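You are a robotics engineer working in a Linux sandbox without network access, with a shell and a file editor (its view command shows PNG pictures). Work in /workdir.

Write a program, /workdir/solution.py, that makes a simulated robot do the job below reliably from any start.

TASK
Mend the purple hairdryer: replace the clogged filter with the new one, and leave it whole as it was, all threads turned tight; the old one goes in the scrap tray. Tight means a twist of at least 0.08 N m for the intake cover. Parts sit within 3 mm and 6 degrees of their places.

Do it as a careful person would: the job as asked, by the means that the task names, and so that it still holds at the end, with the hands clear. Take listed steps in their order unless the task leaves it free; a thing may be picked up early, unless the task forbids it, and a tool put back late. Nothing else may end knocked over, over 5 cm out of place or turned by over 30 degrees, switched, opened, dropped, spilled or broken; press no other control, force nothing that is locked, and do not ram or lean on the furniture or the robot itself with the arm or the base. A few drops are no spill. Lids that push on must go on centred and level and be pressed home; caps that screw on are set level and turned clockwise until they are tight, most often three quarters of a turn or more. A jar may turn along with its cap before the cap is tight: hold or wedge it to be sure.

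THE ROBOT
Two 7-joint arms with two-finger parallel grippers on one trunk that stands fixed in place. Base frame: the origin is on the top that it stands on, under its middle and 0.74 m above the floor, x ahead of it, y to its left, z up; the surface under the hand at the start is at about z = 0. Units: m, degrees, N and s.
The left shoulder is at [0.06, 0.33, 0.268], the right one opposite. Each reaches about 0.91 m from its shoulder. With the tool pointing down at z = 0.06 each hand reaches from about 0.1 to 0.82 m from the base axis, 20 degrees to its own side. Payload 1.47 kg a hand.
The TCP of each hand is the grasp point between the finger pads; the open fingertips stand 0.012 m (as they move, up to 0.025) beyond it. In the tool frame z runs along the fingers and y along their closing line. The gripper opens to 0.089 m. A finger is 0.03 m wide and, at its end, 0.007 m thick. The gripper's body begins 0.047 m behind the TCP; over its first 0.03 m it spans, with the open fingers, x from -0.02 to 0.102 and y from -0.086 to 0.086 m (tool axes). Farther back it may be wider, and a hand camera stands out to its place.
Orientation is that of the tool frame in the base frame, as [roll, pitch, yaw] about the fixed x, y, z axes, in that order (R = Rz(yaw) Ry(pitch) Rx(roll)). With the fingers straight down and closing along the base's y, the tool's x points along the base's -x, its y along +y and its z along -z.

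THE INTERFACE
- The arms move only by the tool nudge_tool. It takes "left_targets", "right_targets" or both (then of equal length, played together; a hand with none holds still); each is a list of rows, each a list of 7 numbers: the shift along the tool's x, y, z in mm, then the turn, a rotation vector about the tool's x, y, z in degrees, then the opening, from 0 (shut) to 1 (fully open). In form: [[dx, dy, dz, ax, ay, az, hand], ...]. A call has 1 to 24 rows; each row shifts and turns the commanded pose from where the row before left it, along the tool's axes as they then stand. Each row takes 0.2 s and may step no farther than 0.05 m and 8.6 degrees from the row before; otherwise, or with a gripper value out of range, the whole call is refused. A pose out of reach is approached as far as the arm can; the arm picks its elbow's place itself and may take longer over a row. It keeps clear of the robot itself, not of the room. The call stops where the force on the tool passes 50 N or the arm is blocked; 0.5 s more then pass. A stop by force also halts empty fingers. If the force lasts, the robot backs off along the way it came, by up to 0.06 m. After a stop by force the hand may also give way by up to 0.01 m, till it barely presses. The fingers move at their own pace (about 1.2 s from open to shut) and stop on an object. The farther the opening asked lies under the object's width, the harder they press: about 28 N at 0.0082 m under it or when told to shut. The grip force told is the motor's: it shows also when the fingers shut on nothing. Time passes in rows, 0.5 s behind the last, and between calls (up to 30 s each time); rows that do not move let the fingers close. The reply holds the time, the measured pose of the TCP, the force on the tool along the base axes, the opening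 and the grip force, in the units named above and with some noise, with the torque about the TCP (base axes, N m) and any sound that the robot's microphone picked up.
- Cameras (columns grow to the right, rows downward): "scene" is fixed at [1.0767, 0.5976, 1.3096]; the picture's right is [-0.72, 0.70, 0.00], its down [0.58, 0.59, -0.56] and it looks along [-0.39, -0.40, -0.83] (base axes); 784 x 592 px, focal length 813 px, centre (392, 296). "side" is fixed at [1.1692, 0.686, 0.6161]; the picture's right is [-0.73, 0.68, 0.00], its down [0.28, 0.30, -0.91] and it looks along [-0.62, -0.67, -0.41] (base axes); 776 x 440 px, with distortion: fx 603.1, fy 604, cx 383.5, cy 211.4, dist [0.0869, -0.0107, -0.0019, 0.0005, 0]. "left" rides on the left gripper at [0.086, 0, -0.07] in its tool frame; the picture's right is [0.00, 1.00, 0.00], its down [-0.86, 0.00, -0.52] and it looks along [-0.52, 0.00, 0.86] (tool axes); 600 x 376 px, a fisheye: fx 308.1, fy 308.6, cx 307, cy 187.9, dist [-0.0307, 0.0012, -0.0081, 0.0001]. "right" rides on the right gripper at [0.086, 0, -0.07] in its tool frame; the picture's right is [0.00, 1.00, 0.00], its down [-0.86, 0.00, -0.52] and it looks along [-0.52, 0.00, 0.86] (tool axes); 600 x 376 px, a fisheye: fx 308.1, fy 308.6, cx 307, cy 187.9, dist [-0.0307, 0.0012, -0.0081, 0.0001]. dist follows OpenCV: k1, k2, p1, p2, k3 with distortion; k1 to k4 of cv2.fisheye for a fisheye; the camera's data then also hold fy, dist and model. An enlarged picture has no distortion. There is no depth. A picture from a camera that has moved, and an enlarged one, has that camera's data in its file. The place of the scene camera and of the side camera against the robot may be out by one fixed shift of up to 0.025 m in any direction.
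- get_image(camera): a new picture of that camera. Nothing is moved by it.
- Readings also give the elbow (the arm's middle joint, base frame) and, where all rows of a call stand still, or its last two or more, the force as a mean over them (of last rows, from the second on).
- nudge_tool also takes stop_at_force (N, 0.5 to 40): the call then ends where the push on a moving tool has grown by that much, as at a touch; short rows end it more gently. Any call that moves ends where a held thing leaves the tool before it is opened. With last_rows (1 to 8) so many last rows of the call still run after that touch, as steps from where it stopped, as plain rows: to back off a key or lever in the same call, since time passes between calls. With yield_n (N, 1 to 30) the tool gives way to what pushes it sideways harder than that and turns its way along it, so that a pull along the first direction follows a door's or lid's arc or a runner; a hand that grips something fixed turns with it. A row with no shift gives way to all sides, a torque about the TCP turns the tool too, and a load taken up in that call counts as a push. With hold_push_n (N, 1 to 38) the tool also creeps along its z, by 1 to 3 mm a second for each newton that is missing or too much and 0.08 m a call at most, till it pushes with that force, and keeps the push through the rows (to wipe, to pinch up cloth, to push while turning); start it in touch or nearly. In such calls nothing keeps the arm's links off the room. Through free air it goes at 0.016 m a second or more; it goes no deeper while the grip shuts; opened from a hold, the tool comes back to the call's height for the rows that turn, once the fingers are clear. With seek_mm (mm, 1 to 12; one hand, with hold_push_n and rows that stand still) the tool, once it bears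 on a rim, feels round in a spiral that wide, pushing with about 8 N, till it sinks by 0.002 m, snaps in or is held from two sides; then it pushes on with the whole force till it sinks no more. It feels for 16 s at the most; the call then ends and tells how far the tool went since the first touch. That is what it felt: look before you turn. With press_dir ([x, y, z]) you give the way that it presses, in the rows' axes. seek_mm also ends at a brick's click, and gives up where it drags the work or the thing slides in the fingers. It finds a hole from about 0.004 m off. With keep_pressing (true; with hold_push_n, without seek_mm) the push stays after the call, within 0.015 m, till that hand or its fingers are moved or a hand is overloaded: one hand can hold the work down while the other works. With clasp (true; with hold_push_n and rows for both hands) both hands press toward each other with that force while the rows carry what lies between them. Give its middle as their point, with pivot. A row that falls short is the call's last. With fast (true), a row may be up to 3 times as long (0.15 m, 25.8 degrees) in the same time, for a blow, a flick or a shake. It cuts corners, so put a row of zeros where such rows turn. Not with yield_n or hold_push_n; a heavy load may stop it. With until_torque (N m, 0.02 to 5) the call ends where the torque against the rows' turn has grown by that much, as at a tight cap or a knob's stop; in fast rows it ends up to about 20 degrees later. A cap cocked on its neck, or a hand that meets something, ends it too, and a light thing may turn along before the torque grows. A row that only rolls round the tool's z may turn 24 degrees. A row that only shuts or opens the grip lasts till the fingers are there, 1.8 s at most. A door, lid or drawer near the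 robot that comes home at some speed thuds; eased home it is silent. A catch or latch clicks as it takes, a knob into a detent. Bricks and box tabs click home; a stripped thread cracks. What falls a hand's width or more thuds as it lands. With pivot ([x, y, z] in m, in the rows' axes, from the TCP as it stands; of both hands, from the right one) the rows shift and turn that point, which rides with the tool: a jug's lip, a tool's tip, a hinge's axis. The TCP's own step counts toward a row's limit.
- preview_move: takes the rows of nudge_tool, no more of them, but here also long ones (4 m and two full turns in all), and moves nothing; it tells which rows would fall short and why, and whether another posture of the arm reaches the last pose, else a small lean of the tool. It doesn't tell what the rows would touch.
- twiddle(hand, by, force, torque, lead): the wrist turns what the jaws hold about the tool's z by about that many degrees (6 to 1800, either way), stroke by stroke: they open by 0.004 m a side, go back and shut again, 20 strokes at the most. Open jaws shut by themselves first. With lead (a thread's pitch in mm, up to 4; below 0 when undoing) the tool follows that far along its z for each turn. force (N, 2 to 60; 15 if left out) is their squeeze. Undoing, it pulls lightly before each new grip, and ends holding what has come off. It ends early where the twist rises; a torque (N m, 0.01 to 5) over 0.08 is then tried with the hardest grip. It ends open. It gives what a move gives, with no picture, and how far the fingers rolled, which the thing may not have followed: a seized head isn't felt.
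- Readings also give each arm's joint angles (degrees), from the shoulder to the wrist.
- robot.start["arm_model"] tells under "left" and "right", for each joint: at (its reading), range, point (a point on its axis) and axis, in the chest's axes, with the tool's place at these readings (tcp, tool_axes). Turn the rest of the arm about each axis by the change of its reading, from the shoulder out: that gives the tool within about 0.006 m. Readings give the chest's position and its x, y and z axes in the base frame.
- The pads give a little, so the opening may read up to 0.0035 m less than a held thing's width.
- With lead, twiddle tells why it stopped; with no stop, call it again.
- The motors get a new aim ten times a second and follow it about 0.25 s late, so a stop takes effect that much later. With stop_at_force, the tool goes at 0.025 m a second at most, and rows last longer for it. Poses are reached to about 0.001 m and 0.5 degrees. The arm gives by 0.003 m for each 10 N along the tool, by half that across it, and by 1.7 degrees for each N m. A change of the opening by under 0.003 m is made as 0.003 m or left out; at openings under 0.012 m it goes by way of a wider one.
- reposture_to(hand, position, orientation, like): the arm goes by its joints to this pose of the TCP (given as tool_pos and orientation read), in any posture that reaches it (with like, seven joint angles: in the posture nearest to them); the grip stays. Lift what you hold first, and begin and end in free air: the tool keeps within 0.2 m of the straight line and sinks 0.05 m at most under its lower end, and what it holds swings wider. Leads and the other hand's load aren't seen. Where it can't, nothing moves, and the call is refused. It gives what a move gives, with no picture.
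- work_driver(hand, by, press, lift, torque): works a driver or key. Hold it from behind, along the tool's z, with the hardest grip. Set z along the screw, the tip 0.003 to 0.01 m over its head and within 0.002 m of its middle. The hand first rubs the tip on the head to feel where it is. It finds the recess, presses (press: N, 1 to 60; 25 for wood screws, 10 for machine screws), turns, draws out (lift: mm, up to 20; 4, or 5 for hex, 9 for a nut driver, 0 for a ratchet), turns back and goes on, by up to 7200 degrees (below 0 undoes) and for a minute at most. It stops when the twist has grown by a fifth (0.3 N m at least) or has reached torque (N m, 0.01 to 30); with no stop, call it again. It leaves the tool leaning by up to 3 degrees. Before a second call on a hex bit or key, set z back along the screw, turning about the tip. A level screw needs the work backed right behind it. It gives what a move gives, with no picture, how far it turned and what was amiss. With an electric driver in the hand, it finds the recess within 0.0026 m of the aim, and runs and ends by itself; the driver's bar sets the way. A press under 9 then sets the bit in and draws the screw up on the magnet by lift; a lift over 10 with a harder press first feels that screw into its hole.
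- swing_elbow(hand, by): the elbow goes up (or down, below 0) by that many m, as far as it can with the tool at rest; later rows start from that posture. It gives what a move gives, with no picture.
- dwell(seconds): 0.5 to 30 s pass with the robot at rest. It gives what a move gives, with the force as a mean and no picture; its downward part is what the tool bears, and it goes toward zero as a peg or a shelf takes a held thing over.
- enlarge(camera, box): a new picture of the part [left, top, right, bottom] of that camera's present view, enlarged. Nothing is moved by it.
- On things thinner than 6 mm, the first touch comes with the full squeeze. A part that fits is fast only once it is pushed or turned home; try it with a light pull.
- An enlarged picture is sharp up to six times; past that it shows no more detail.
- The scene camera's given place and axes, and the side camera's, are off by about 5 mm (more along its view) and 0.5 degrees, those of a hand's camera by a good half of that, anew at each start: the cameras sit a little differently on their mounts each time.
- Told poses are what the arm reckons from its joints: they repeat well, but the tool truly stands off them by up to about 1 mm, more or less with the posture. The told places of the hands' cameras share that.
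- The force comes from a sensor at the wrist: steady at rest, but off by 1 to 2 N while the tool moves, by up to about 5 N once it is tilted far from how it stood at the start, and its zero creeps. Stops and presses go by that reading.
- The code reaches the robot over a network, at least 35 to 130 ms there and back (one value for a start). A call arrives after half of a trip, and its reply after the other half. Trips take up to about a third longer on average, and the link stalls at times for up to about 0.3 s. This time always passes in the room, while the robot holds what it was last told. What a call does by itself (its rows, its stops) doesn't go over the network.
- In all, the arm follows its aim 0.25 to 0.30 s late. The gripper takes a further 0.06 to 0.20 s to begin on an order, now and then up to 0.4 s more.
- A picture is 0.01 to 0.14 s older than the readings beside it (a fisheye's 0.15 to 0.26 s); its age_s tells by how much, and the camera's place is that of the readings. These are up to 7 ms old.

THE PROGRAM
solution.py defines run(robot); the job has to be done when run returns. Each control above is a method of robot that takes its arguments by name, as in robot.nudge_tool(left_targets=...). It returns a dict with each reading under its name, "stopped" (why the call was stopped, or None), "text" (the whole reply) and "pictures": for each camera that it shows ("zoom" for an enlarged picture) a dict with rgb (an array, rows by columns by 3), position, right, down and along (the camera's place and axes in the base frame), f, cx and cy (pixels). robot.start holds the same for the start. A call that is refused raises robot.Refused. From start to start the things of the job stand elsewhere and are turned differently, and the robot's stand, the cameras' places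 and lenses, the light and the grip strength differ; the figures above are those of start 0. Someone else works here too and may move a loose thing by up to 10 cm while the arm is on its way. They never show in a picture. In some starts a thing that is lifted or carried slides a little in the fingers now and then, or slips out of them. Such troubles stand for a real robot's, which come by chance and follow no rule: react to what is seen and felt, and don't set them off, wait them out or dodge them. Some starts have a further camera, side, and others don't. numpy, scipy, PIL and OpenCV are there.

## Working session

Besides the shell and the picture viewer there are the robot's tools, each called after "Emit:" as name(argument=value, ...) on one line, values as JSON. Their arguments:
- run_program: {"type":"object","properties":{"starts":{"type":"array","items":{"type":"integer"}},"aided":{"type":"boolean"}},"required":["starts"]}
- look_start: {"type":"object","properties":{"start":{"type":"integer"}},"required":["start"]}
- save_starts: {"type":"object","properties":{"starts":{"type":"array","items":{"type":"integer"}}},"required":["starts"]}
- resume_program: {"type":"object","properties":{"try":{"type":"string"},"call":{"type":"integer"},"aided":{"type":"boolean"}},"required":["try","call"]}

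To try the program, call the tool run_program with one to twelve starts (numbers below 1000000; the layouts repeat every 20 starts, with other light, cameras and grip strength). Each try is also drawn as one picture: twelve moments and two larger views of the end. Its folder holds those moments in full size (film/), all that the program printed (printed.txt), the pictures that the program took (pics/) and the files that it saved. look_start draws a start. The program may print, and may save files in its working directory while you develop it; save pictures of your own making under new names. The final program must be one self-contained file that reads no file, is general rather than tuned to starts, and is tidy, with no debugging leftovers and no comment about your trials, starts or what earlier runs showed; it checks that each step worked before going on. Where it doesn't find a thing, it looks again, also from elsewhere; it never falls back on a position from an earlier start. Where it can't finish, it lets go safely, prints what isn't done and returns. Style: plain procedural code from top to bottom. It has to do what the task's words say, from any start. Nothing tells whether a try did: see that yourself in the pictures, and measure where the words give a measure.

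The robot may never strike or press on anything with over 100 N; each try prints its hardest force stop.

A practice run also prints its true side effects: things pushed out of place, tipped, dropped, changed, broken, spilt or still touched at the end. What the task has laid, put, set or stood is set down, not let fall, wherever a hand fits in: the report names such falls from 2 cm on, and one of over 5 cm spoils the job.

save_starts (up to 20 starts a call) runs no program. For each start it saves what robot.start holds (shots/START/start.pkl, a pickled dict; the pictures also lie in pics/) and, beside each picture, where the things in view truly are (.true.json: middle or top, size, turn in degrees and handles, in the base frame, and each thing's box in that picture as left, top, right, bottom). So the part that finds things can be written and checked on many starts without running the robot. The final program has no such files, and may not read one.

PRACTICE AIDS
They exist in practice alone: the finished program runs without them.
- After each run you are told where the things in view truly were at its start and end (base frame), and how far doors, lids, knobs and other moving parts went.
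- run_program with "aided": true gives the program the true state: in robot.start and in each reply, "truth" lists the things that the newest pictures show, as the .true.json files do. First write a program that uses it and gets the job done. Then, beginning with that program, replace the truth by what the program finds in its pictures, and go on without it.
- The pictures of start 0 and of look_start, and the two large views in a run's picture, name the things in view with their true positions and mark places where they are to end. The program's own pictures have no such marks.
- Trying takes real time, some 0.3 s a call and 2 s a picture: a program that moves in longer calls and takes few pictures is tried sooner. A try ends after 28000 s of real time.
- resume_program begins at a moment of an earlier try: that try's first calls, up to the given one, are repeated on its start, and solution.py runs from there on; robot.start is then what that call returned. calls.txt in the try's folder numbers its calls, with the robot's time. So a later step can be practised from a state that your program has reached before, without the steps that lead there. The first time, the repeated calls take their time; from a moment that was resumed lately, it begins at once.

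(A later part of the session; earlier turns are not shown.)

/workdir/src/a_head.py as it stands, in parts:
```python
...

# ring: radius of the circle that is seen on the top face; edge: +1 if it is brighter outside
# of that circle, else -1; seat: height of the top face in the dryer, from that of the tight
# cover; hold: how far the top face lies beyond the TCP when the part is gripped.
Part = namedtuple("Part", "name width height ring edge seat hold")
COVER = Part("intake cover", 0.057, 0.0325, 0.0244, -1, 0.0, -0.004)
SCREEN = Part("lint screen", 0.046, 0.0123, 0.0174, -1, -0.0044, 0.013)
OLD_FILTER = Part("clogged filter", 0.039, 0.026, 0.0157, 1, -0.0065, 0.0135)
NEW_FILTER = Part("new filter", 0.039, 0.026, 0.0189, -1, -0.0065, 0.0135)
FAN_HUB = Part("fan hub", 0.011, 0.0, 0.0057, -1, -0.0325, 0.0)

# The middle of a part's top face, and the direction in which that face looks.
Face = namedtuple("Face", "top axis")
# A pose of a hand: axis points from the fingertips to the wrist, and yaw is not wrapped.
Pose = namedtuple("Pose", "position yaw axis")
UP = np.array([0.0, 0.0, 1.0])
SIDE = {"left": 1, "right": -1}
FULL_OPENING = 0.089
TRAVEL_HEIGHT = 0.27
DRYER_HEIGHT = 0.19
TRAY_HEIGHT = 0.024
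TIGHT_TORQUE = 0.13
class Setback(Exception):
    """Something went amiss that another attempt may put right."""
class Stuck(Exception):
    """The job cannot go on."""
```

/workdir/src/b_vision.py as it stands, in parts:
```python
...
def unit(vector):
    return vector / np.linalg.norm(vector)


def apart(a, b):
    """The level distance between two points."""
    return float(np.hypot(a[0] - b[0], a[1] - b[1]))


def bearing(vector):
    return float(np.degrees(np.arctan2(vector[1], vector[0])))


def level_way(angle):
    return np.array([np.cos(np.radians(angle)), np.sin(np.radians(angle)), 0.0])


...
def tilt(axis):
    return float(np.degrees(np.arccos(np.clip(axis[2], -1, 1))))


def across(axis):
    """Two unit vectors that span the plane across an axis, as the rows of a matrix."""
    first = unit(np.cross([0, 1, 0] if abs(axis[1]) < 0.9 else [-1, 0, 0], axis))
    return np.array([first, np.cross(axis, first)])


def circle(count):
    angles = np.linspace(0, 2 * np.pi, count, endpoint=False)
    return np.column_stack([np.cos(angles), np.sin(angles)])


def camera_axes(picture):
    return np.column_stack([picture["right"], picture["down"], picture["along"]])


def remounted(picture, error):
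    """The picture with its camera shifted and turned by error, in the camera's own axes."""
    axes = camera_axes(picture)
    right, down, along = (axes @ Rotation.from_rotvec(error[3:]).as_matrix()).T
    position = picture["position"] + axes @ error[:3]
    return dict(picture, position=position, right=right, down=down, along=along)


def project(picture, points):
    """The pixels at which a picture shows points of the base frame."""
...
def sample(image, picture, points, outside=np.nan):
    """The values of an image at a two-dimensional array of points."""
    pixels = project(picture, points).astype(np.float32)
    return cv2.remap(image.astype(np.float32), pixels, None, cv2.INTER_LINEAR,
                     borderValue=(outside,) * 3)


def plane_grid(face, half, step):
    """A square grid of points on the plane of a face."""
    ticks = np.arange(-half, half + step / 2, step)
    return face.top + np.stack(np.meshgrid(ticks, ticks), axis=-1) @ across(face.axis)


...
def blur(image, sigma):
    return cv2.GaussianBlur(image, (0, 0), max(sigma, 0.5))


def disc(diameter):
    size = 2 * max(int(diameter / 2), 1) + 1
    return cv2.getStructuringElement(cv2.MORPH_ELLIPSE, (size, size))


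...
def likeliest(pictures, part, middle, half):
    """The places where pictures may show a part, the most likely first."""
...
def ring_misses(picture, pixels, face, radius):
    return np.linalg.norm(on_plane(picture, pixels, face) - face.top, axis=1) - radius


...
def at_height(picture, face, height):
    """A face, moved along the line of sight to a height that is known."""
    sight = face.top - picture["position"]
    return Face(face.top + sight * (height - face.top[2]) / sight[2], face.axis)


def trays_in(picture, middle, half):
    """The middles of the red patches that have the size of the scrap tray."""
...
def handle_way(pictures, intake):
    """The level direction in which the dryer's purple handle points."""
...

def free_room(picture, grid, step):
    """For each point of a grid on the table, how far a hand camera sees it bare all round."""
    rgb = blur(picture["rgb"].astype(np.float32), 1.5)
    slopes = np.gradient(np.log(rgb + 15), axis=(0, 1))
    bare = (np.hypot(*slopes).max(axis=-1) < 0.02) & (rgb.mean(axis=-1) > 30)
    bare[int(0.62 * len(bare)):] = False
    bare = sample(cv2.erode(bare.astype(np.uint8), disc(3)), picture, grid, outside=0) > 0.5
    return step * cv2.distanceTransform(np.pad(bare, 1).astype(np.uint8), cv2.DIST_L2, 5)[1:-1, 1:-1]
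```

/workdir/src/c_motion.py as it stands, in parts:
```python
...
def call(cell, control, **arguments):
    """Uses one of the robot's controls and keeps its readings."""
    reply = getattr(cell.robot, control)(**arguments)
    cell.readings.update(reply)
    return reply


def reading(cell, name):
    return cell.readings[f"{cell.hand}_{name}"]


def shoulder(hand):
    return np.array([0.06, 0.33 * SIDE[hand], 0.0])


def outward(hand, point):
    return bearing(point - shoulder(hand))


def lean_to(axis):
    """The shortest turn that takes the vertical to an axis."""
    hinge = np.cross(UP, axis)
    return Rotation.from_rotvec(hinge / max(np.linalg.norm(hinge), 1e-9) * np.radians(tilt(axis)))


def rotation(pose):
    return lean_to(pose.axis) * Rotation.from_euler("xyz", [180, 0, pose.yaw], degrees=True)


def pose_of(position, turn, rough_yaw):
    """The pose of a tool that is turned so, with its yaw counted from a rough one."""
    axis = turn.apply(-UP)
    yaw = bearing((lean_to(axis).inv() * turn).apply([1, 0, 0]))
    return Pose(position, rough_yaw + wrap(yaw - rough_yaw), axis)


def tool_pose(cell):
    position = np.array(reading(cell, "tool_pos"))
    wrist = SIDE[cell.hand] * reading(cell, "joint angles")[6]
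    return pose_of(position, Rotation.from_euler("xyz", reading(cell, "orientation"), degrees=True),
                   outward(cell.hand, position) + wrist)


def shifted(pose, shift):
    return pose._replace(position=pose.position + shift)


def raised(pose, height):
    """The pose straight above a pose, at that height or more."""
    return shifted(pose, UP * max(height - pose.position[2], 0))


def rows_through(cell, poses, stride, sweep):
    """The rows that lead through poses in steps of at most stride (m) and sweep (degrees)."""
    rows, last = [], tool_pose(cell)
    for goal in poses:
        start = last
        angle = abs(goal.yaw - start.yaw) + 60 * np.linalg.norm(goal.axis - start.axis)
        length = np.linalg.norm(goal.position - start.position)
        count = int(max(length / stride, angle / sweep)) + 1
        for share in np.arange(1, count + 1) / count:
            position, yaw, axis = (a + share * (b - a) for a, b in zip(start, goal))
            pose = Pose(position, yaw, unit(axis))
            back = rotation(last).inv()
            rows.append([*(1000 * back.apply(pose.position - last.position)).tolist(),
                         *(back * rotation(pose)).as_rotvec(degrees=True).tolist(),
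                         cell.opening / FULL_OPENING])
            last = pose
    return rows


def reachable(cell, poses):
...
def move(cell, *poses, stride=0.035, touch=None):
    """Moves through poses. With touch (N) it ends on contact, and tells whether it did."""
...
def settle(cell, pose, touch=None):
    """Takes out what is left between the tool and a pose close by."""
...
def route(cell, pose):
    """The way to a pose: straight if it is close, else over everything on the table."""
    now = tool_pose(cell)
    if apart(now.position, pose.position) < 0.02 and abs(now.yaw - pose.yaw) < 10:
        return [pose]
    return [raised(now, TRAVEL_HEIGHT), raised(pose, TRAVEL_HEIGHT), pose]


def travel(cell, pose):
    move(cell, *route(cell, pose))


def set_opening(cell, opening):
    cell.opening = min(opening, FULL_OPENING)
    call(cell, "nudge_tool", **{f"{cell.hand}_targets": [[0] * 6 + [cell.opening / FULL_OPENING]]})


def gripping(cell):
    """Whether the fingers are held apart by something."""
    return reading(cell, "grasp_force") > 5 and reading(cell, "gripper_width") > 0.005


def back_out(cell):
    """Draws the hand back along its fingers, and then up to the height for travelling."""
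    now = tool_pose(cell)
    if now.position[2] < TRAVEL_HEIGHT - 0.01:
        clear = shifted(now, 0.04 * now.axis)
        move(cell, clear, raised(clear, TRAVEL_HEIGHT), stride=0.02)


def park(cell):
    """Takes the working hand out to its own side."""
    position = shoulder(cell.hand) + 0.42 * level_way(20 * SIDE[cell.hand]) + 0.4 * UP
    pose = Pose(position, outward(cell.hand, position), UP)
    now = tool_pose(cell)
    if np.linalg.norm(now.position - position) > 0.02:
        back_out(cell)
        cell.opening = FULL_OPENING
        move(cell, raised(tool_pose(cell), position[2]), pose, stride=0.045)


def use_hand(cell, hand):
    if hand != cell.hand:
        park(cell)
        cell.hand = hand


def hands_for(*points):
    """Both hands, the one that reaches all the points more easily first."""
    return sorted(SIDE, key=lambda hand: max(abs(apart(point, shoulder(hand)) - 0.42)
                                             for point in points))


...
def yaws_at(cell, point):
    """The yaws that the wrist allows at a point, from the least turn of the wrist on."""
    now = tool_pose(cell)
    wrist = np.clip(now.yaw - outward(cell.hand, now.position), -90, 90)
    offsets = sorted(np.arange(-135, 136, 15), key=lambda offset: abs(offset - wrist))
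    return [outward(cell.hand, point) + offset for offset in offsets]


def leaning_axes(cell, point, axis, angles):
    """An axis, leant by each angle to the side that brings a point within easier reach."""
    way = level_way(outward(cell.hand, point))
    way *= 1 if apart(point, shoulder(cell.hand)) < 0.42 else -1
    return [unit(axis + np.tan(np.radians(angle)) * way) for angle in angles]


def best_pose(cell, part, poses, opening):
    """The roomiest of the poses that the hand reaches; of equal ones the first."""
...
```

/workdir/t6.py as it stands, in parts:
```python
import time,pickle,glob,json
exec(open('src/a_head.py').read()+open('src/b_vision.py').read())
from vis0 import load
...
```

View /workdir/m.png

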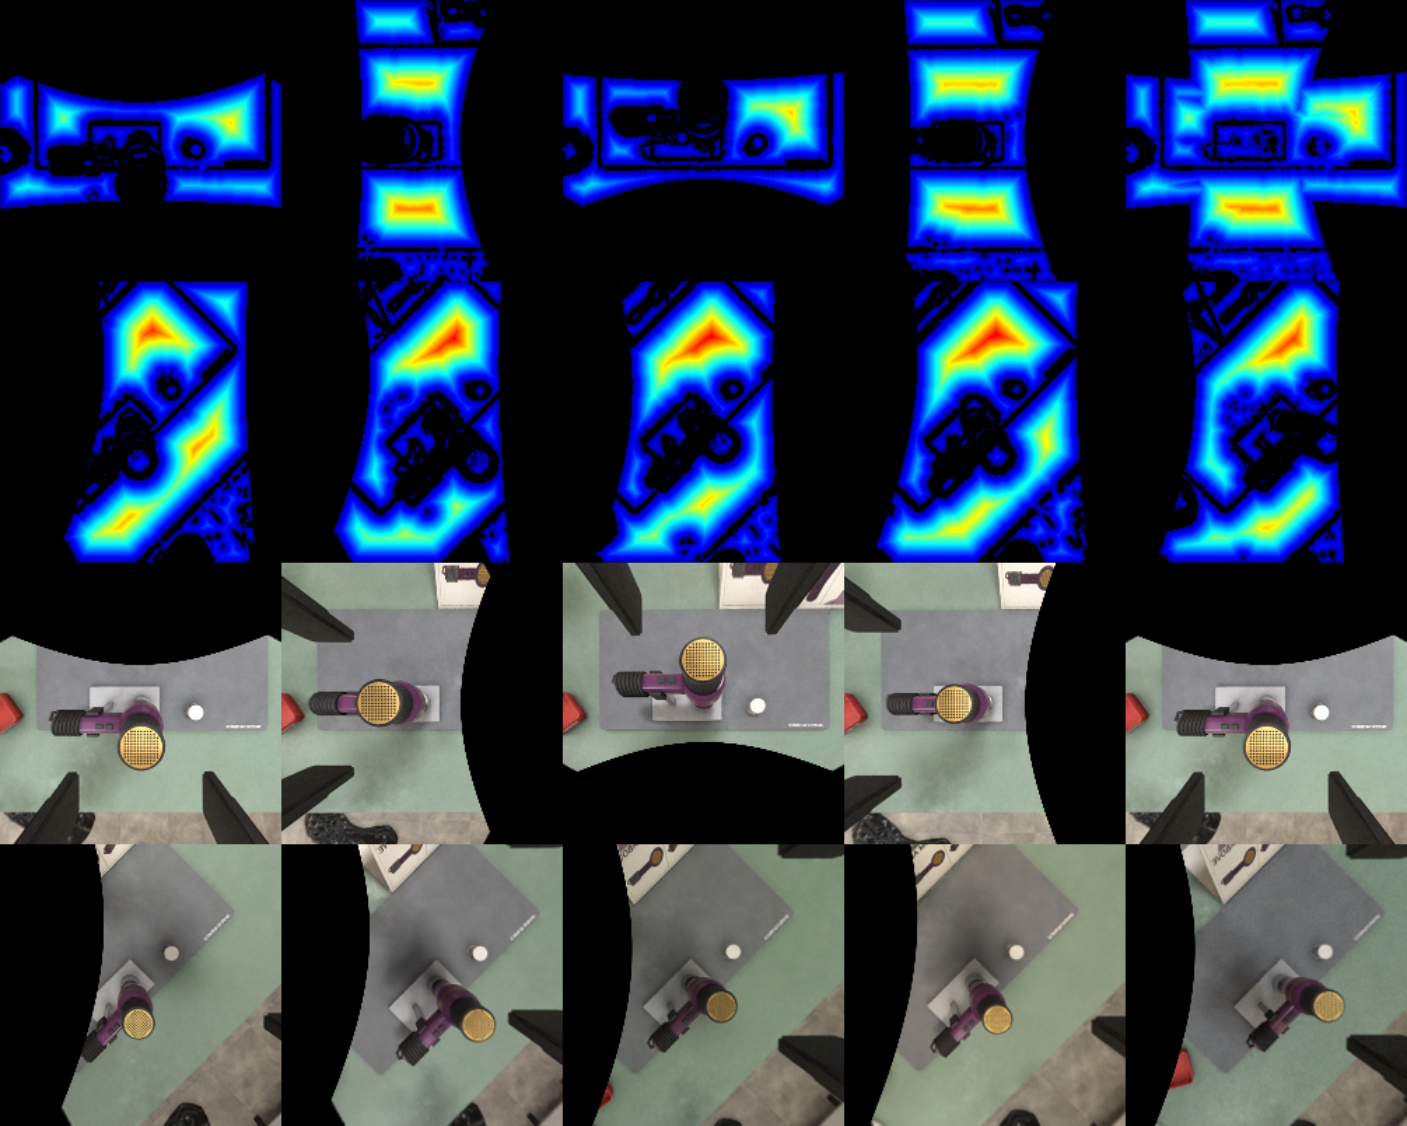

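```bash
cd /workdir && python3 - <<'E'
s=open('src/b_vision.py').read()
a=s.index('def free_room')
s=s[:a]+'''def free_room(picture, grid, step):
    """For each point of a grid on the table, how far a hand camera sees it bare all round.

    Room on the green table counts less than room on the grey service board.
    """
    rgb = blur(picture["rgb"].astype(np.float32), 1.5)
    slopes = np.gradient(np.log(rgb + 15), axis=(0, 1))
    bare = (np.hypot(*slopes).max(axis=-1) < 0.02) & (rgb.mean(axis=-1) > 30)
    bare[int(0.62 * len(bare)):] = False
    bare = sample(cv2.erode(bare.astype(np.uint8), disc(3)), picture, grid, outside=0) > 0.5
    room = cv2.distanceTransform(np.pad(bare, 1).astype(np.uint8), cv2.DIST_L2, 5)[1:-1, 1:-1]
    red, green, blue = np.moveaxis(sample(rgb, picture, grid, outside=0), -1, 0)
    return step * room * np.where(green > 0.555 * (red + blue), 0.5, 1.0)
'''
open('src/b_vision.py','w').write(s)
E
cat > src/d_look.py <<'E'


# ---------------------------------------------------------------- looking

def photograph(cell, camera):
    picture = cell.robot.get_image(camera=camera)["pictures"][camera]
    return remounted(picture, cell.mount_error[camera]) if camera in SIDE else picture


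def fixed_pictures(cell):
    return [photograph(cell, camera) for camera in cell.robot.start["pictures"]
            if camera not in SIDE]


def hand_camera(cell):
    """The data of the working hand's camera where it is now, without taking a picture."""
    start, pose = cell.robot.start, tool_pose(cell)
    picture = start["pictures"][cell.hand]
    turn = rotation(pose) * Rotation.from_euler(
        "xyz", start[f"{cell.hand}_orientation"], degrees=True).inv()
    right, down, along = turn.apply(camera_axes(picture).T)
    position = pose.position + turn.apply(picture["position"] - start[f"{cell.hand}_tool_pos"])
    return dict(picture, position=position, right=right, down=down, along=along)


def close_up(cell, point, radius):
    """An enlarged picture of what lies around a point, or None if that is out of view."""
    camera = hand_camera(cell)
    outline = project(camera, point + radius * circle(12) @ across(unit(camera["position"] - point)))
    size = camera["rgb"].shape[1::-1]
    low, high = np.clip([outline.min(axis=0), outline.max(axis=0)], 0, size).astype(int)
    if min(high - low) < 20:
        return None
    reply = cell.robot.enlarge(camera=cell.hand, box=[*low.tolist(), *high.tolist()])
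    return remounted(reply["pictures"]["zoom"], cell.mount_error[cell.hand])


def in_dryer(cell, face):
    return apart(face.top, cell.intake) < 0.03 and face.top[2] > cell.intake[2] - 0.04


def measure(cell, part, guess, half):
    """The face of a part that the hand camera sees within half of a guess, or None."""
    picture = close_up(cell, guess.top, half + part.width / 2 + 0.008)
    return picture and fit_face(picture, part, guess, half)[0]


def look_down_on(cell, point):
    """Takes the hand to where its camera has a good view of a point."""
    reach = np.clip(apart(point, shoulder(cell.hand)), 0.25, 0.66)
    position = (shoulder(cell.hand) + reach * level_way(outward(cell.hand, point))
                + max(TRAVEL_HEIGHT, point[2] + 0.11) * UP)
    if apart(position, point) > 0.03:
        yaws = [outward(cell.hand, point) + (0 if reach > 0.5 else 90)]
    else:
        yaws = yaws_at(cell, position)[::3]
    for yaw in yaws:
        way = route(cell, Pose(position, yaw, UP))
        if reachable(cell, way):
            move(cell, *way)
            return True
    return False


def inspect(cell, part, guess):
    """Looks at a guess from above. Returns the face of the part if that is there."""
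    if not 0.2 < apart(guess.top, shoulder(cell.hand)) < 0.7:
        use_hand(cell, hands_for(guess.top)[0])
    return measure(cell, part, guess, 0.035) if look_down_on(cell, guess.top) else None


def views(cell, middle):
    """Yields sets of wide pictures of the table: from where the hand is, then from elsewhere."""
    yield [photograph(cell, cell.hand)] + fixed_pictures(cell)
    for angle in (0, 180, 90, -90):
        point = middle + 0.16 * level_way(angle)
        use_hand(cell, hands_for(point)[0])
        if look_down_on(cell, np.array([*point[:2], 0.28])):
            yield [photograph(cell, cell.hand)] + fixed_pictures(cell)


def search(cell, part, height):
    """Looks all over the table for a part whose top is about that high."""
    middle, tried = np.array([0.42, 0.0, height]), []
    for pictures in views(cell, middle):
        places = [place for place in likeliest(pictures, part, middle, 0.45)
                  if apart(place, shoulder(hands_for(place)[0])) < 0.85
                  and all(apart(place, other) > 0.02 for other in tried)]
        for place in places[:3]:
            tried.append(place)
            face = inspect(cell, part, Face(place, UP))
            if face:
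                return face
    raise Stuck(f"the {part.name} is nowhere to be seen")


def locate(cell, part):
    """The face of a part: where it was last seen, or else wherever it is on the table."""
    face = inspect(cell, part, cell.seen[part]) if part in cell.seen else None
    cell.seen[part] = face or search(cell, part, part.height + 0.006)
    return cell.seen[part]


def tray_below(cell, guess):
    trays = trays_in(photograph(cell, cell.hand), guess, 0.2)
    return min(trays, key=lambda tray: apart(tray, guess), default=None)


def locate_tray(cell):
    """The middle of the scrap tray, as seen from above it."""
    middle = np.array([0.35, 0.0, 0.0])
    for pictures in views(cell, middle):
        guesses = [tray for picture in pictures for tray in trays_in(picture, middle, 0.55)]
        for guess in sorted(guesses, key=np.linalg.norm)[:3]:
            use_hand(cell, hands_for(guess, cell.intake)[0])
            tray = tray_below(cell, guess) if look_down_on(cell, guess) else None
            if tray is not None:
                return tray
    raise Stuck("the scrap tray is nowhere to be seen")


def feel_height(cell, top):
    """The height of a face, from a light touch with the shut fingers."""
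    pose = Pose(top + 0.025 * UP, yaws_at(cell, top)[0], UP)
    cell.opening = 0.0
    travel(cell, shifted(pose, 0.014 * UP))
    rest = reading(cell, "ft_force")[2]
    touched = move(cell, shifted(pose, -0.012 * UP), stride=0.001, touch=2)
    push = abs(reading(cell, "ft_force")[2] - rest)
    height = tool_pose(cell).position[2] - 0.025 + 0.00003 * push
    cell.opening = FULL_OPENING
    move(cell, shifted(pose, 0.03 * UP))
    if not touched:
        raise Setback("the fingers did not find the top of the cover")
    return height


def calibrate(cell):
    """Finds how the hand's camera sits on its mount, from views of the cover from all sides.

    Returns the middle of the cover's top, and a wide picture from each side.
    """
    cell.mount_error[cell.hand] = np.zeros(6)
    face = inspect(cell, COVER, cell.seen[COVER]) or search(cell, COVER, DRYER_HEIGHT)
    top = np.array([*face.top[:2], feel_height(cell, face.top)])
    turns = (135, 45, -45, -135) if yaws_at(cell, top)[0] > outward(cell.hand, top) else (
        -135, -45, 45, 135)
    rings, wide = [], []
    for turn, height in zip(turns, (0.025, 0.11, 0.025, 0.11)):
        move(cell, Pose(top + height * UP, outward(cell.hand, top) + turn, UP))
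        wide.append(photograph(cell, cell.hand))
        picture = close_up(cell, top, 0.05)
        pixels = fit_face(picture, COVER, Face(top, UP), 0.015)[1]
        if pixels is None:
            raise Setback("the cover was not seen from all sides")
        rings.append((picture, pixels))

    def misses(values):
        face = Face(top + [*values[6:8], 0], UP)
        return np.concatenate(
            [ring_misses(remounted(picture, values[:6]), pixels, face, COVER.ring) / 0.0003
             for picture, pixels in rings] + [values[:3] / 0.003, values[3:6] / 0.006])

    fit = least_squares(misses, np.zeros(8), x_scale=0.001)
    if np.std(fit.fun) > 1:
        raise Setback("the views of the cover do not agree")
    cell.mount_error[cell.hand] = fit.x[:6]
    return top + [*fit.x[6:], 0], [remounted(picture, fit.x[:6]) for picture in wide]


def get_bearings(cell, hand):
    """Calibrates a hand's camera, and notes how the dryer stands and where there is room."""
    use_hand(cell, hand)
    cell.intake, pictures = calibrate(cell)
    cell.seen[COVER] = Face(cell.intake, UP)
    cell.handle = handle_way(pictures, cell.intake)
    cell.survey += pictures
    return True


def free_spot(cell, part, pictures):
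    """A place on the table for a part, with room around it and in easy reach."""
    step = 0.004
    grid = plane_grid(Face(np.array([*cell.intake[:2], 0.004]), UP), 0.32, step)
    room = np.max([free_room(picture, grid, step) for picture in pictures], axis=0)

    def distances(point):
        return np.linalg.norm(grid[..., :2] - point[:2], axis=-1)

    for other, face in cell.seen.items():
        if other is not part:
            room = np.minimum(room, 0.7 * (distances(face.top) - other.width / 2))
    stretch = np.maximum(np.abs(distances(shoulder(cell.hand)) - 0.44) - 0.14, 0)
    score = np.minimum(room, 0.085) - 0.5 * stretch - 0.05 * distances(cell.intake)
    return grid.reshape(-1, 3)[score.argmax()]
E
cat > src/e_job.py <<'E'


# ---------------------------------------------------------------- handling parts

def fingertip(width):
    """How far the fingertips stand beyond the TCP at an opening."""
    return float(np.interp(width, (0, 0.039, 0.046, 0.057, 0.089),
                           (0.025, 0.0243, 0.0235, 0.0215, 0.012)))


def grasp_pose(part, face, yaw, axis):
    """The pose in which the fingers, along axis, take a part by the upper end of its wall."""
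    tips = face.top - (fingertip(part.width) - part.hold) * face.axis
    corner = 0.015 * np.linalg.norm(np.cross(axis, face.axis))
    return Pose(tips + 0.5 * corner * face.axis + fingertip(part.width) * axis, yaw, axis)


def plan_grasp(cell, part, face):
    """Picks a hand and a pose for gripping a part; the hand leans only where it has to."""
    axis = face.axis if tilt(face.axis) > 4 else UP
    face = Face(face.top, axis)
    hands = sorted(hands_for(face.top, cell.intake), key=lambda hand: not (
        hand == cell.hand and 0.22 < apart(face.top, shoulder(hand)) < 0.68))
    for angles in ((0,), (12, 24, 36)):
        for hand in hands:
            use_hand(cell, hand)
            yaws = yaws_at(cell, face.top) if angles == (0,) else [outward(hand, face.top)]
            poses = [grasp_pose(part, face, yaw, leaning) for yaw in yaws
                     for leaning in leaning_axes(cell, face.top, axis, angles)]
            pose = best_pose(cell, part, poses, part.width + 0.025)
            if pose:
                return pose
    raise Stuck(f"neither hand reaches the {part.name}")


def measure_again(cell, part, half):
    face = measure(cell, part, cell.seen[part], half)
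    if not face:
        raise Setback(f"the {part.name} is no longer where it was")
    cell.seen[part] = face
    return face


def reach_around(cell, part):
    """Brings the open fingers down on both sides of a part."""
    pose = plan_grasp(cell, part, cell.seen[part])
    cell.opening = min(part.width + 0.025, FULL_OPENING)
    travel(cell, shifted(pose, 0.045 * pose.axis))
    pose = grasp_pose(part, measure_again(cell, part, 0.015), pose.yaw, pose.axis)
    move(cell, shifted(pose, 0.025 * pose.axis))
    if move(cell, pose, stride=0.003, touch=4):
        raise Setback(f"the fingers met something on their way to the {part.name}")
    call(cell, "dwell", seconds=0.5)
    pose = grasp_pose(part, measure_again(cell, part, 0.008), pose.yaw, pose.axis)
    settle(cell, pose, touch=5)


def check_grip(cell, part):
    if not gripping(cell) or abs(reading(cell, "gripper_width") - part.width) > 0.004:
        raise Setback(f"the fingers do not hold the {part.name}")


def pick_up(cell, part):
    reach_around(cell, part)
    set_opening(cell, part.width - 0.005)
    check_grip(cell, part)
    cell.held = part
    back_out(cell)


def measure_held(cell, part):
    """The face of the held part, in the frame of the tool."""
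    check_grip(cell, part)
    pose = tool_pose(cell)
    face = measure(cell, part, Face(pose.position - part.hold * pose.axis, UP), 0.012)
    if not face:
        raise Setback(f"the {part.name} is not seen between the fingers")
    back = rotation(pose).inv()
    axis = face.axis if np.linalg.norm(face.axis - pose.axis) > 0.05 else pose.axis
    return Face(back.apply(face.top - pose.position), back.apply(axis))


def pose_for(held, target, yaw):
    """The pose of the hand that brings the held face onto a target face."""
    turn = rotation(Pose(None, yaw, UP))
    turn = lean_to(target.axis) * lean_to(turn.apply(held.axis)).inv() * turn
    return pose_of(target.top - turn.apply(held.top), turn, yaw)


def let_go(cell, part):
    """Opens the fingers where they are, and draws the hand back."""
    set_opening(cell, part.width + 0.014)
    cell.held = None
    back_out(cell)


def lower_onto(cell, part, target, gap, depth, leans=(0,)):
    """Carries the held part to gap above a target, and lowers it till it bears on something.

    Returns how far above the target that is, or None if it is still free at depth below.
    """
    held = measure_held(cell, part)
    for axis in leaning_axes(cell, target.top, UP, leans):
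        poses = [pose_for(held, Face(target.top, axis), yaw) for yaw in yaws_at(cell, target.top)]
        pose = best_pose(cell, part, poses, part.width + 0.014)
        if pose:
            break
    else:
        raise Setback(f"the {cell.hand} hand does not reach the place for the {part.name}")
    cell.seen[part] = target
    travel(cell, shifted(pose, gap * UP))
    pose = pose_for(measure_held(cell, part), Face(target.top, axis), pose.yaw)
    settle(cell, shifted(pose, gap * UP), touch=3)
    if not move(cell, shifted(pose, -depth * UP), stride=0.0012, touch=3):
        return None
    return tool_pose(cell).position[2] - pose.position[2]


def put_down(cell, part):
    """Sets the held part down where the table is free."""
    spot = free_spot(cell, part, cell.survey)
    look_down_on(cell, spot)
    spot = free_spot(cell, part, [photograph(cell, cell.hand)])
    if lower_onto(cell, part, Face(spot + part.height * UP, UP), 0.014, 0.012, (0, 10)) is None:
        raise Setback(f"the {part.name} did not come to rest on the table")
    let_go(cell, part)


# ---------------------------------------------------------------- the steps of the job
# Each step looks at how things stand. It returns True if its aim is reached; otherwise it acts
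# once and is called again.

def seat(cell, part):
    return Face(cell.intake + part.seat * UP, UP)


def unscrew(cell):
    """Turns the cover off its thread, and lifts it."""
    reach_around(cell, COVER)
    for _ in range(3):
        reply = call(cell, "twiddle", hand=cell.hand, by=-1080, lead=-2, force=15)
        if "come off" in reply["text"]:
            set_opening(cell, COVER.width - 0.005)
            check_grip(cell, COVER)
            cell.held = COVER
            back_out(cell)
            return
    raise Setback("the cover has not come off")


def take_off(cell, part):
    """Gets the cover or the screen off the dryer, and onto the table."""
    if not cell.held:
        if not in_dryer(cell, locate(cell, part)):
            return True
        if part is COVER:
            unscrew(cell)
        else:
            pick_up(cell, part)
    put_down(cell, part)
    return False


def scrap(cell, part):
    """Gets the old filter into the scrap tray."""
    if not cell.held:
        face = locate(cell, part)
        if apart(face.top, cell.tray) < 0.15:
            cell.tray = tray_below(cell, cell.tray) if look_down_on(cell, cell.tray) else None
            cell.tray = locate_tray(cell) if cell.tray is None else cell.tray
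            if apart(face.top, cell.tray) < 0.032 and face.top[2] < part.height + 0.012:
                return True
        use_hand(cell, hands_for(face.top, cell.tray)[0])
        pick_up(cell, part)
    tray = tray_below(cell, cell.tray) if look_down_on(cell, cell.tray) else None
    if tray is None:
        put_down(cell, part)
        cell.tray = locate_tray(cell)
        return False
    cell.tray = tray
    target = Face(np.array([*tray[:2], 0.004 + part.height]), UP)
    height = lower_onto(cell, part, target, TRAY_HEIGHT + 0.006, 0.008, (0, 8, 16))
    if height is None or height > 0.01:
        raise Setback("the old filter did not come to rest in the tray")
    let_go(cell, part)
    return False


def find_intake(cell, below):
    """Looks at the open dryer, whose uppermost part is below, and notes where it stands."""
    guess = seat(cell, below)
    look_down_on(cell, guess.top)
    picture = close_up(cell, guess.top, 0.045)
    face = fit_face(picture, below, guess, 0.02)[0]
    if not face or abs(face.top[2] - guess.top[2]) > 0.012:
        raise Setback(f"the {below.name} is not seen in the dryer")
    top = at_height(picture, face, guess.top[2]).top
    if below is FAN_HUB or apart(top, cell.intake) > 0.003:
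        cell.intake = top - below.seat * UP


def is_seated(cell, part, face):
    above = face.top[2] - seat(cell, part).top[2]
    return (apart(face.top, cell.intake) < 0.003 and tilt(face.axis) < 4
            and -0.003 < above < 0.003 + part.rest)


def put_on(cell, part, below):
    """Gets a part into its seat in the dryer, on top of the part below."""
    if not cell.held:
        if is_seated(cell, part, locate(cell, part)):
            return True
        pick_up(cell, part)
    find_intake(cell, below)
    height = lower_onto(cell, part, seat(cell, part), part.entry + 0.004, 0.002)
    if height is not None and height > 0.003 + part.rest:
        raise Setback(f"the {part.name} caught {1000 * height:.0f} mm above its seat")
    let_go(cell, part)
    return False


def tighten(cell):
    """Turns the cover down till it is tight."""
    locate(cell, COVER)
    reach_around(cell, COVER)
    for _ in range(3):
        reply = call(cell, "twiddle", hand=cell.hand, by=1080, lead=2, force=15,
                     torque=TIGHT_TORQUE)
        if "stopped" in reply["text"]:
            break
    let_go(cell, COVER)
    face = locate(cell, COVER)
    return face.top[2] < cell.intake[2] + 0.002


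def recover(cell):
    """Gets the hand clear after a setback, with the part if it still has a good hold on it."""
    if cell.held and not gripping(cell):
        cell.held = None
    if not cell.held:
        set_opening(cell, max(cell.opening, reading(cell, "gripper_width") + 0.01))
    back_out(cell)


def persist(cell, step, *arguments):
    """Repeats a step till it sees its aim reached."""
    troubled = False
    for _ in range(12):
        try:
            if troubled:
                recover(cell)
            troubled = False
            if step(cell, *arguments):
                return
        except Setback as setback:
            print(f"  trying again: {setback}")
            troubled = True
    raise Stuck("too many attempts have failed")


def find_things(cell):
    """Parks the hands, and finds the dryer, the new filter and the tray."""
    for hand in SIDE:
        cell.hand = hand
        park(cell)
    cell.seen[COVER] = search(cell, COVER, DRYER_HEIGHT)
    for hand in reversed(hands_for(cell.seen[COVER].top)):
        persist(cell, get_bearings, hand)
    locate(cell, NEW_FILTER)
    cell.tray = locate_tray(cell)
    for part in (SCREEN, OLD_FILTER):
        cell.seen[part] = seat(cell, part)
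    return True


def give_up(cell):
    """Sets down what the hand holds, and takes the hand away."""
    for action in (recover, lambda _: cell.held and put_down(cell, cell.held), park):
        try:
            action(cell)
        except (Setback, Stuck, cell.robot.Refused) as trouble:
            print(f"  while letting go: {trouble}")


def run(robot):
    cell = SimpleNamespace(
        robot=robot, readings=dict(robot.start), hand="left", opening=FULL_OPENING, held=None,
        mount_error={hand: np.zeros(6) for hand in SIDE}, seen={}, survey=[],
        intake=None, handle=None, tray=None)
    steps = [("find the dryer, the new filter and the tray", find_things),
             ("unscrew the intake cover", take_off, COVER),
             ("lift off the lint screen", take_off, SCREEN),
             ("lay the clogged filter in the scrap tray", scrap, OLD_FILTER),
             ("put in the new filter", put_on, NEW_FILTER, FAN_HUB),
             ("put back the lint screen", put_on, SCREEN, NEW_FILTER),
             ("put back the intake cover", put_on, COVER, SCREEN),
             ("tighten the intake cover", tighten)]
    for number, (name, *step) in enumerate(steps):
        try:
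            persist(cell, *step)
        except (Stuck, robot.Refused) as trouble:
            print(f"Stopped, because {trouble}.")
            give_up(cell)
            print("Not done: " + "; ".join(entry[0] for entry in steps[number:]))
            return
        print(f"Done: {name}")
    park(cell)
E
python3 - <<'E'
s=open('/workdir/src/a_head.py').read()
a=s.index('# ring:'); b=s.index("# The middle of a part")
s=s[:a]+'''# ring: radius of the circle that is seen on the top face; edge: +1 if it is brighter outside
# of that circle, else -1; hold: how far the top face lies beyond the TCP in a grip; seat:
# height of the top face in the dryer, from that of the tight cover; entry and rest: how far
# above its seat the part begins to go over or into the dryer, and comes to rest unturned.
Part = namedtuple("Part", "name width height ring edge hold seat entry rest")
COVER = Part("intake cover", 0.057, 0.0325, 0.0244, -1, -0.004, 0.0, 0.029, 0.005)
SCREEN = Part("lint screen", 0.046, 0.0123, 0.0174, -1, 0.013, -0.0044, 0.011, 0.0)
OLD_FILTER = Part("clogged filter", 0.039, 0.026, 0.0157, 1, 0.0135, -0.0065, 0.012, 0.0)
NEW_FILTER = Part("new filter", 0.039, 0.026, 0.0189, -1, 0.0135, -0.0065, 0.012, 0.0)
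FAN_HUB = Part("fan hub", 0.011, 0.0, 0.0057, -1, 0.0, -0.0325, 0.0, 0.0)

'''+s[b:]
open('/workdir/src/a_head.py','w').write(s)
E
cat > src/z_dev.py <<'E'


# ---- development hooks
import pickle as _pk, time as _tm
np.set_printoptions(precision=1, suppress=True, linewidth=200)
_T = {}; _N = [0]; _FITS = []; _NOW = [0]
class _Spy:
    def __init__(s, r): s._r = r; s.start = r.start; s.Refused = r.Refused; _note(r.start)
    def __getattr__(s, n):
        f = getattr(s._r, n)
        def g(**k):
            r = f(**k); _N[0] += 1; _note(r); _NOW[0] = r.get('time_s', _NOW[0])
            if n == 'twiddle' or (n == 'nudge_tool' and r['stopped']):
                h = k.get('hand') or ('left' if 'left_targets' in k else 'right')
                print('    #', _N[0], n, h, r[h+'_tool_pos'], 'F', r[h+'_ft_force'], 'T', r[h+'_wrist_torque'], 'w', r[h+'_gripper_width'], [l[:110] for l in r['text'].split('\n') if not l.startswith(('left', 'right', 'time_s', 'chest', 'truth'))])
            if n == 'preview_move' and 'every row' not in r['text']: print('    # preview', r['text'][:150].replace('\n', ' '))
            return r
        return g
def _note(r):
    t = r.get('truth')
    if t:
        for x in (t['things'] if isinstance(t, dict) else t): _T[x['name']] = dict(x, n=_N[0])
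_fit = fit_face
def fit_face(picture, part, guess, half):
    t0 = _tm.process_time(); face, px = _fit(picture, part, guess, half)
    x = _T.get('purple hairdryer' if part is FAN_HUB else part.name); tr = None; txt = ''
    if x and x['n'] == _N[0]:
        tr = x; txt = f"true {x['centre']} top {x['foot_top_z'][1]} tilt {x['tilt']}"
        if face and part is not FAN_HUB: txt += f" err {1000*(face.top-[*x['centre'][:2], x['foot_top_z'][1]])}"
    print('   ', _N[0], f'{_NOW[0]:.0f}s', part.name, face and f'{1000*face.top} tilt {tilt(face.axis):.1f} n {len(px)}', txt, f'{_tm.process_time()-t0:.1f}s')
    _FITS.append((_N[0], {k: v for k, v in picture.items() if k != 'rgb'}, part.name, tuple(guess), half, face and tuple(face), tr, dict(_T)))
    return face, px
_cal = calibrate
def calibrate(cell):
    out = _cal(cell); e = cell.mount_error[cell.hand]
    print('    cal', cell.hand, 1000*out[0], 1000*e[:3], np.degrees(e[3:]), 'handle', bearing(handle_way(out[1], out[0])))
    return out
_low = lower_onto
def lower_onto(cell, part, target, *a):
    out = _low(cell, part, target, *a); print('    lowered', part.name, 1000*target.top, out and round(1000*out, 1)); return out
_run = run
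def run(robot):
    try: _run(_Spy(robot))
    finally: _pk.dump(_FITS, open('fits.pkl', 'wb'))
E
cat > mk.sh <<'E'
#!/bin/bash
cd /workdir
if [ "$1" = dev ]; then cat src/[a-y]_*.py src/z_dev.py > solution.py; else cat src/[a-y]_*.py > solution.py; fi
python3 -m py_compile solution.py && wc -l solution.py
E
chmod +x mk.sh; ./mk.sh dev
```

```text
1127 solution.py
```

Emit:
run_program(starts=[0], aided=true)

```text
start 0: the program ran to its end; ended at 78 s after 66 calls; force stops 0; side effects: none; picture: runs/010_start0/film.png
truly, at the start (base frame, m): new filter middle [0.694, 0.079, 0.021], turned 180.0 degrees; intake cover middle [0.553, 0.064, 0.173], turned 180.0 degrees; scrap top [0.149, 0.096, 0.004], turned 154.0 degrees; purple hairdryer middle [0.491, 0.064, 0.093], turned 180.0 degrees; dryer holder middle [0.509, 0.064, 0.07], turned -180.0 degrees; dryer service board middle [0.584, -0.031, 0.004], turned -180.0 degrees; scrap tray middle [0.149, 0.096, 0.012], turned 154.0 degrees
truly, at the end (base frame, m): new filter middle [0.694, 0.079, 0.021], turned 180.0 degrees; intake cover middle [0.553, 0.064, 0.173], turned 180.0 degrees; scrap top [0.149, 0.096, 0.004], turned 154.0 degrees; purple hairdryer middle [0.491, 0.064, 0.093], turned 180.0 degrees; dryer holder middle [0.509, 0.064, 0.07], turned -180.0 degrees; dryer service board middle [0.584, -0.031, 0.004], turned 180.0 degrees
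    10 20s intake cover [550.7  65.7 187.1] tilt 0.4 n 90 true [0.553, 0.064, 0.173] top 0.189 tilt 0 err [-2.3  1.7 -1.9] 0.1s
    13 21s intake cover [550.6  65.5 187.1] tilt 0.3 n 90 true [0.553, 0.064, 0.173] top 0.189 tilt 0 err [-2.4  1.5 -1.9] 0.0s
    # 15 nudge_tool right [0.5503, 0.0661, 0.2131] F [-0.4, 0.1, 1.0] T [-0.03, -0.01, 0.0] w 0.0 ['stopped in row 17 (right hand): the force on the tool changed by as much as was asked; the commanded pose now ']
    19 33s intake cover [556.3  66.4 186.9] tilt 0.6 n 90 true [0.553, 0.064, 0.173] top 0.189 tilt 0 err [ 3.3  2.4 -2.1] 0.0s
    22 37s intake cover [552.2  67.6 187.5] tilt 0.4 n 90 true [0.553, 0.064, 0.173] top 0.189 tilt 0 err [-0.8  3.6 -1.5] 0.0s
    25 41s intake cover [550.8  63.4 187. ] tilt 0.3 n 90 true [0.553, 0.064, 0.173] top 0.189 tilt 0 err [-2.2 -0.6 -2. ] 0.0s
    28 44s intake cover [555.2  61.9 187.1] tilt 0.5 n 90 true [0.553, 0.064, 0.173] top 0.189 tilt 0 err [ 2.2 -2.1 -1.9] 0.0s
    cal right [553.6  64.8 188.1] [ 2.4 -0.6 -1.9] [0.1 0.1 0.1] handle 175.0
  trying again: the right hand fell short of its aim
  trying again: the right hand fell short of its aim
  trying again: the right hand fell short of its aim
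  trying again: the right hand fell short of its aim
  trying again: the right hand fell short of its aim
  trying again: the right hand fell short of its aim
  trying again: the right hand fell short of its aim
  trying again: the right hand fell short of its aim
  trying again: the right hand fell short of its aim
  trying again: the right hand fell short of its aim
  trying again: the right hand fell short of its aim
  trying again: the right hand fell short of its aim
Stopped, because too many attempts have failed.
  while letting go: the right hand fell short of its aim
Not done: find the dryer, the new filter and the tray; unscrew the intake cover; lift off the lint screen; lay the clogged filter in the scrap tray; put in the new filter; put back the lint screen; put back the intake cover; tighten the intake cover
```

```bash
cd /workdir && sed -n 25,40p runs/010_start0/calls.txt | cut -c1-200; python3 - <<'E'
s=open('/workdir/src/z_dev.py').read()
s=s.replace("(n == 'nudge_tool' and r['stopped'])","(n == 'nudge_tool' and (r['stopped'] or 'reach' in r['text']))").replace("l[:110]","l[:230 if 'reach' in l else 100]").replace("'w', r[h+'_gripper_width'],","'w', r[h+'_gripper_width'], *([[round(q) for q in r[h+'_joint angles']]] if 'reach' in r['text'] else []),")
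open('/workdir/src/z_dev.py','w').write(s)
E
./mk.sh dev; cat >> solution.py <<'E'
def run(robot):
    robot=_Spy(robot)
    cell = SimpleNamespace(robot=robot, readings=dict(robot.start), hand="right", opening=FULL_OPENING, held=None)
    print(robot.start['text'])
    try: park(cell)
    except Setback as e: print(e, cell.readings['text'])
E
```

```text
25 40.9 s enlarge
26 44.4 s nudge_tool
27 44.5 s get_image
28 44.6 s enlarge
29 46.0 s nudge_tool
30 46.9 s nudge_tool
31 47.7 s nudge_tool
32 48.6 s nudge_tool
33 49.5 s nudge_tool
34 50.3 s nudge_tool
35 51.2 s nudge_tool
36 52.1 s nudge_tool
37 52.9 s nudge_tool
38 53.8 s nudge_tool
39 54.6 s nudge_tool
40 55.4 s nudge_tool
1127 solution.py
```

Emit:
resume_program(try="runs/010_start0", call=28)

```text
start 0: the program ran to its end; ended at 47 s after 2 calls; force stops 0; side effects: none; picture: runs/011_start0/film.png
truly, at the start (base frame, m): new filter middle [0.694, 0.079, 0.021], turned 180.0 degrees; intake cover middle [0.553, 0.064, 0.173], turned 180.0 degrees; scrap top [0.149, 0.096, 0.004], turned 154.0 degrees; purple hairdryer middle [0.491, 0.064, 0.093], turned 180.0 degrees; dryer holder middle [0.509, 0.064, 0.07], turned -180.0 degrees; dryer service board middle [0.584, -0.031, 0.004], turned -180.0 degrees; scrap tray middle [0.149, 0.096, 0.012], turned 154.0 degrees
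truly, at the end (base frame, m): new filter middle [0.694, 0.079, 0.021], turned 180.0 degrees; intake cover middle [0.553, 0.064, 0.173], turned 180.0 degrees; scrap top [0.149, 0.096, 0.004], turned 154.0 degrees; purple hairdryer middle [0.491, 0.064, 0.093], turned 180.0 degrees; dryer holder middle [0.509, 0.064, 0.07], turned -180.0 degrees; dryer service board middle [0.584, -0.031, 0.004], turned 180.0 degrees
3.72 times; it has an f, cx and cy of its own
    # 1 nudge_tool right [0.5501, 0.0657, 0.3604] F [-0.2, 0.1, -0.4] T [-0.02, -0.04, 0.0] w 0.0889 [33, 51, 31, 21, -25, 111, -130] []
    # 2 nudge_tool right [0.5493, 0.0663, 0.3601] F [-0.4, 0.3, 0.0] T [-0.05, -0.06, 0.01] w 0.0889 [33, 51, 31, 20, -26, 111, -129] []
the right hand fell short of its aim time_s: 46.5
left_tool_pos: [0.4552, 0.4736, 0.3999]
left_orientation: [-179.9, 0.1, 19.9]
left_ft_force: [-0.1, 0.4, -0.1]
left_wrist_torque: [-0.07, -0.03, 0.0]
left_gripper_width: 0.0889
left_grasp_force: 0.1
left_joint angles: [13.2, -11.1, -28.8, 98.9, -5.4, 90.9, 4.7]
left_elbow: [0.0549, 0.3569, 0.5641]
right_tool_pos: [0.5493, 0.0663, 0.3601]
right_orientation: [179.9, 0.2, 173.3]
right_ft_force: [-0.4, 0.3, 0.0]
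right_wrist_torque: [-0.05, -0.06, 0.01]
right_gripper_width: 0.0889
right_grasp_force: 0.0
right_joint angles: [33.2, 51.1, 30.8, 20.0, -25.5, 111.1, -129.3]
right_elbow: [0.26, -0.1671, 0.4169]
right hand out of reach, approached as far as the arm can: row 1 (row 1: the arm is stretched; short by 0.021 m and 7.0 degrees)
right joints allow a turn about the tool's z of: [310.0, -40.0]
chest position: [0.0001, -0.0, 0.2681]
chest axes: [[1.0, 0.0, 0.0], [0.0, 1.0, 0.0], [0.0, 0.0, 1.0]]
```

```bash
cd /workdir && python3 - <<'E'
s=open('src/c_motion.py').read()
a=s.index('def raised'); b=s.index('def rows_through')
s=s[:a]+'''def reach_at(height):
    """How far from its shoulder a hand that points down gets with ease, at a height."""
    return 0.07 + np.sqrt(0.635 ** 2 - (height - 0.02) ** 2)


def way_up(cell, pose, height):
    """Poses that lead from a pose up to a height, drawn in where the arm would be stretched."""
    base, way = shoulder(cell.hand), level_way(outward(cell.hand, pose.position))
    distance = apart(pose.position, base)
    heights = np.linspace(pose.position[2], max(height, pose.position[2]), 4)[1:]
    slack = max(distance - reach_at(pose.position[2]), 0)
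    return [pose._replace(position=base + min(distance, reach_at(z) + slack) * way + z * UP)
            for z in heights]


'''+s[b:]
s=s.replace('''    return [raised(now, TRAVEL_HEIGHT), raised(pose, TRAVEL_HEIGHT), pose]''','''    return way_up(cell, now, TRAVEL_HEIGHT) + way_up(cell, pose, TRAVEL_HEIGHT)[::-1] + [pose]''')
s=s.replace("move(cell, clear, raised(clear, TRAVEL_HEIGHT), stride=0.02)","move(cell, clear, *way_up(cell, clear, TRAVEL_HEIGHT), stride=0.025)")
s=s.replace("move(cell, raised(tool_pose(cell), position[2]), pose, stride=0.045)","move(cell, *way_up(cell, tool_pose(cell), 0.35), pose, stride=0.045)")
s=s.replace('''        length = np.linalg.norm(goal.position - start.position)
''','''        length = np.linalg.norm(goal.position - start.position)
        if rows and length < 1e-6 and angle < 1e-3:
            continue
''')
open('src/c_motion.py','w').write(s)
s=open('src/d_look.py').read()
a=s.index('def look_down_on'); b=s.index('def inspect')
s=s[:a]+'''def look_down_on(cell, point):
    """Takes the hand to where its camera has a good view of a point."""
    height = max(TRAVEL_HEIGHT, point[2] + 0.11)
    reach = np.clip(apart(point, shoulder(cell.hand)), 0.25, reach_at(height))
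    position = shoulder(cell.hand) + reach * level_way(outward(cell.hand, point)) + height * UP
    if apart(position, point) > 0.05:
        yaws = [outward(cell.hand, point) + turn for turn in (90, -90)]
    else:
        yaws = yaws_at(cell, position)[::3]
    for yaw in yaws:
        way = route(cell, Pose(position, yaw, UP))
        if reachable(cell, way):
            move(cell, *way)
            return True
    return False


'''+s[b:]
open('src/d_look.py','w').write(s)
E
./mk.sh dev
```

```text
1139 solution.py
```

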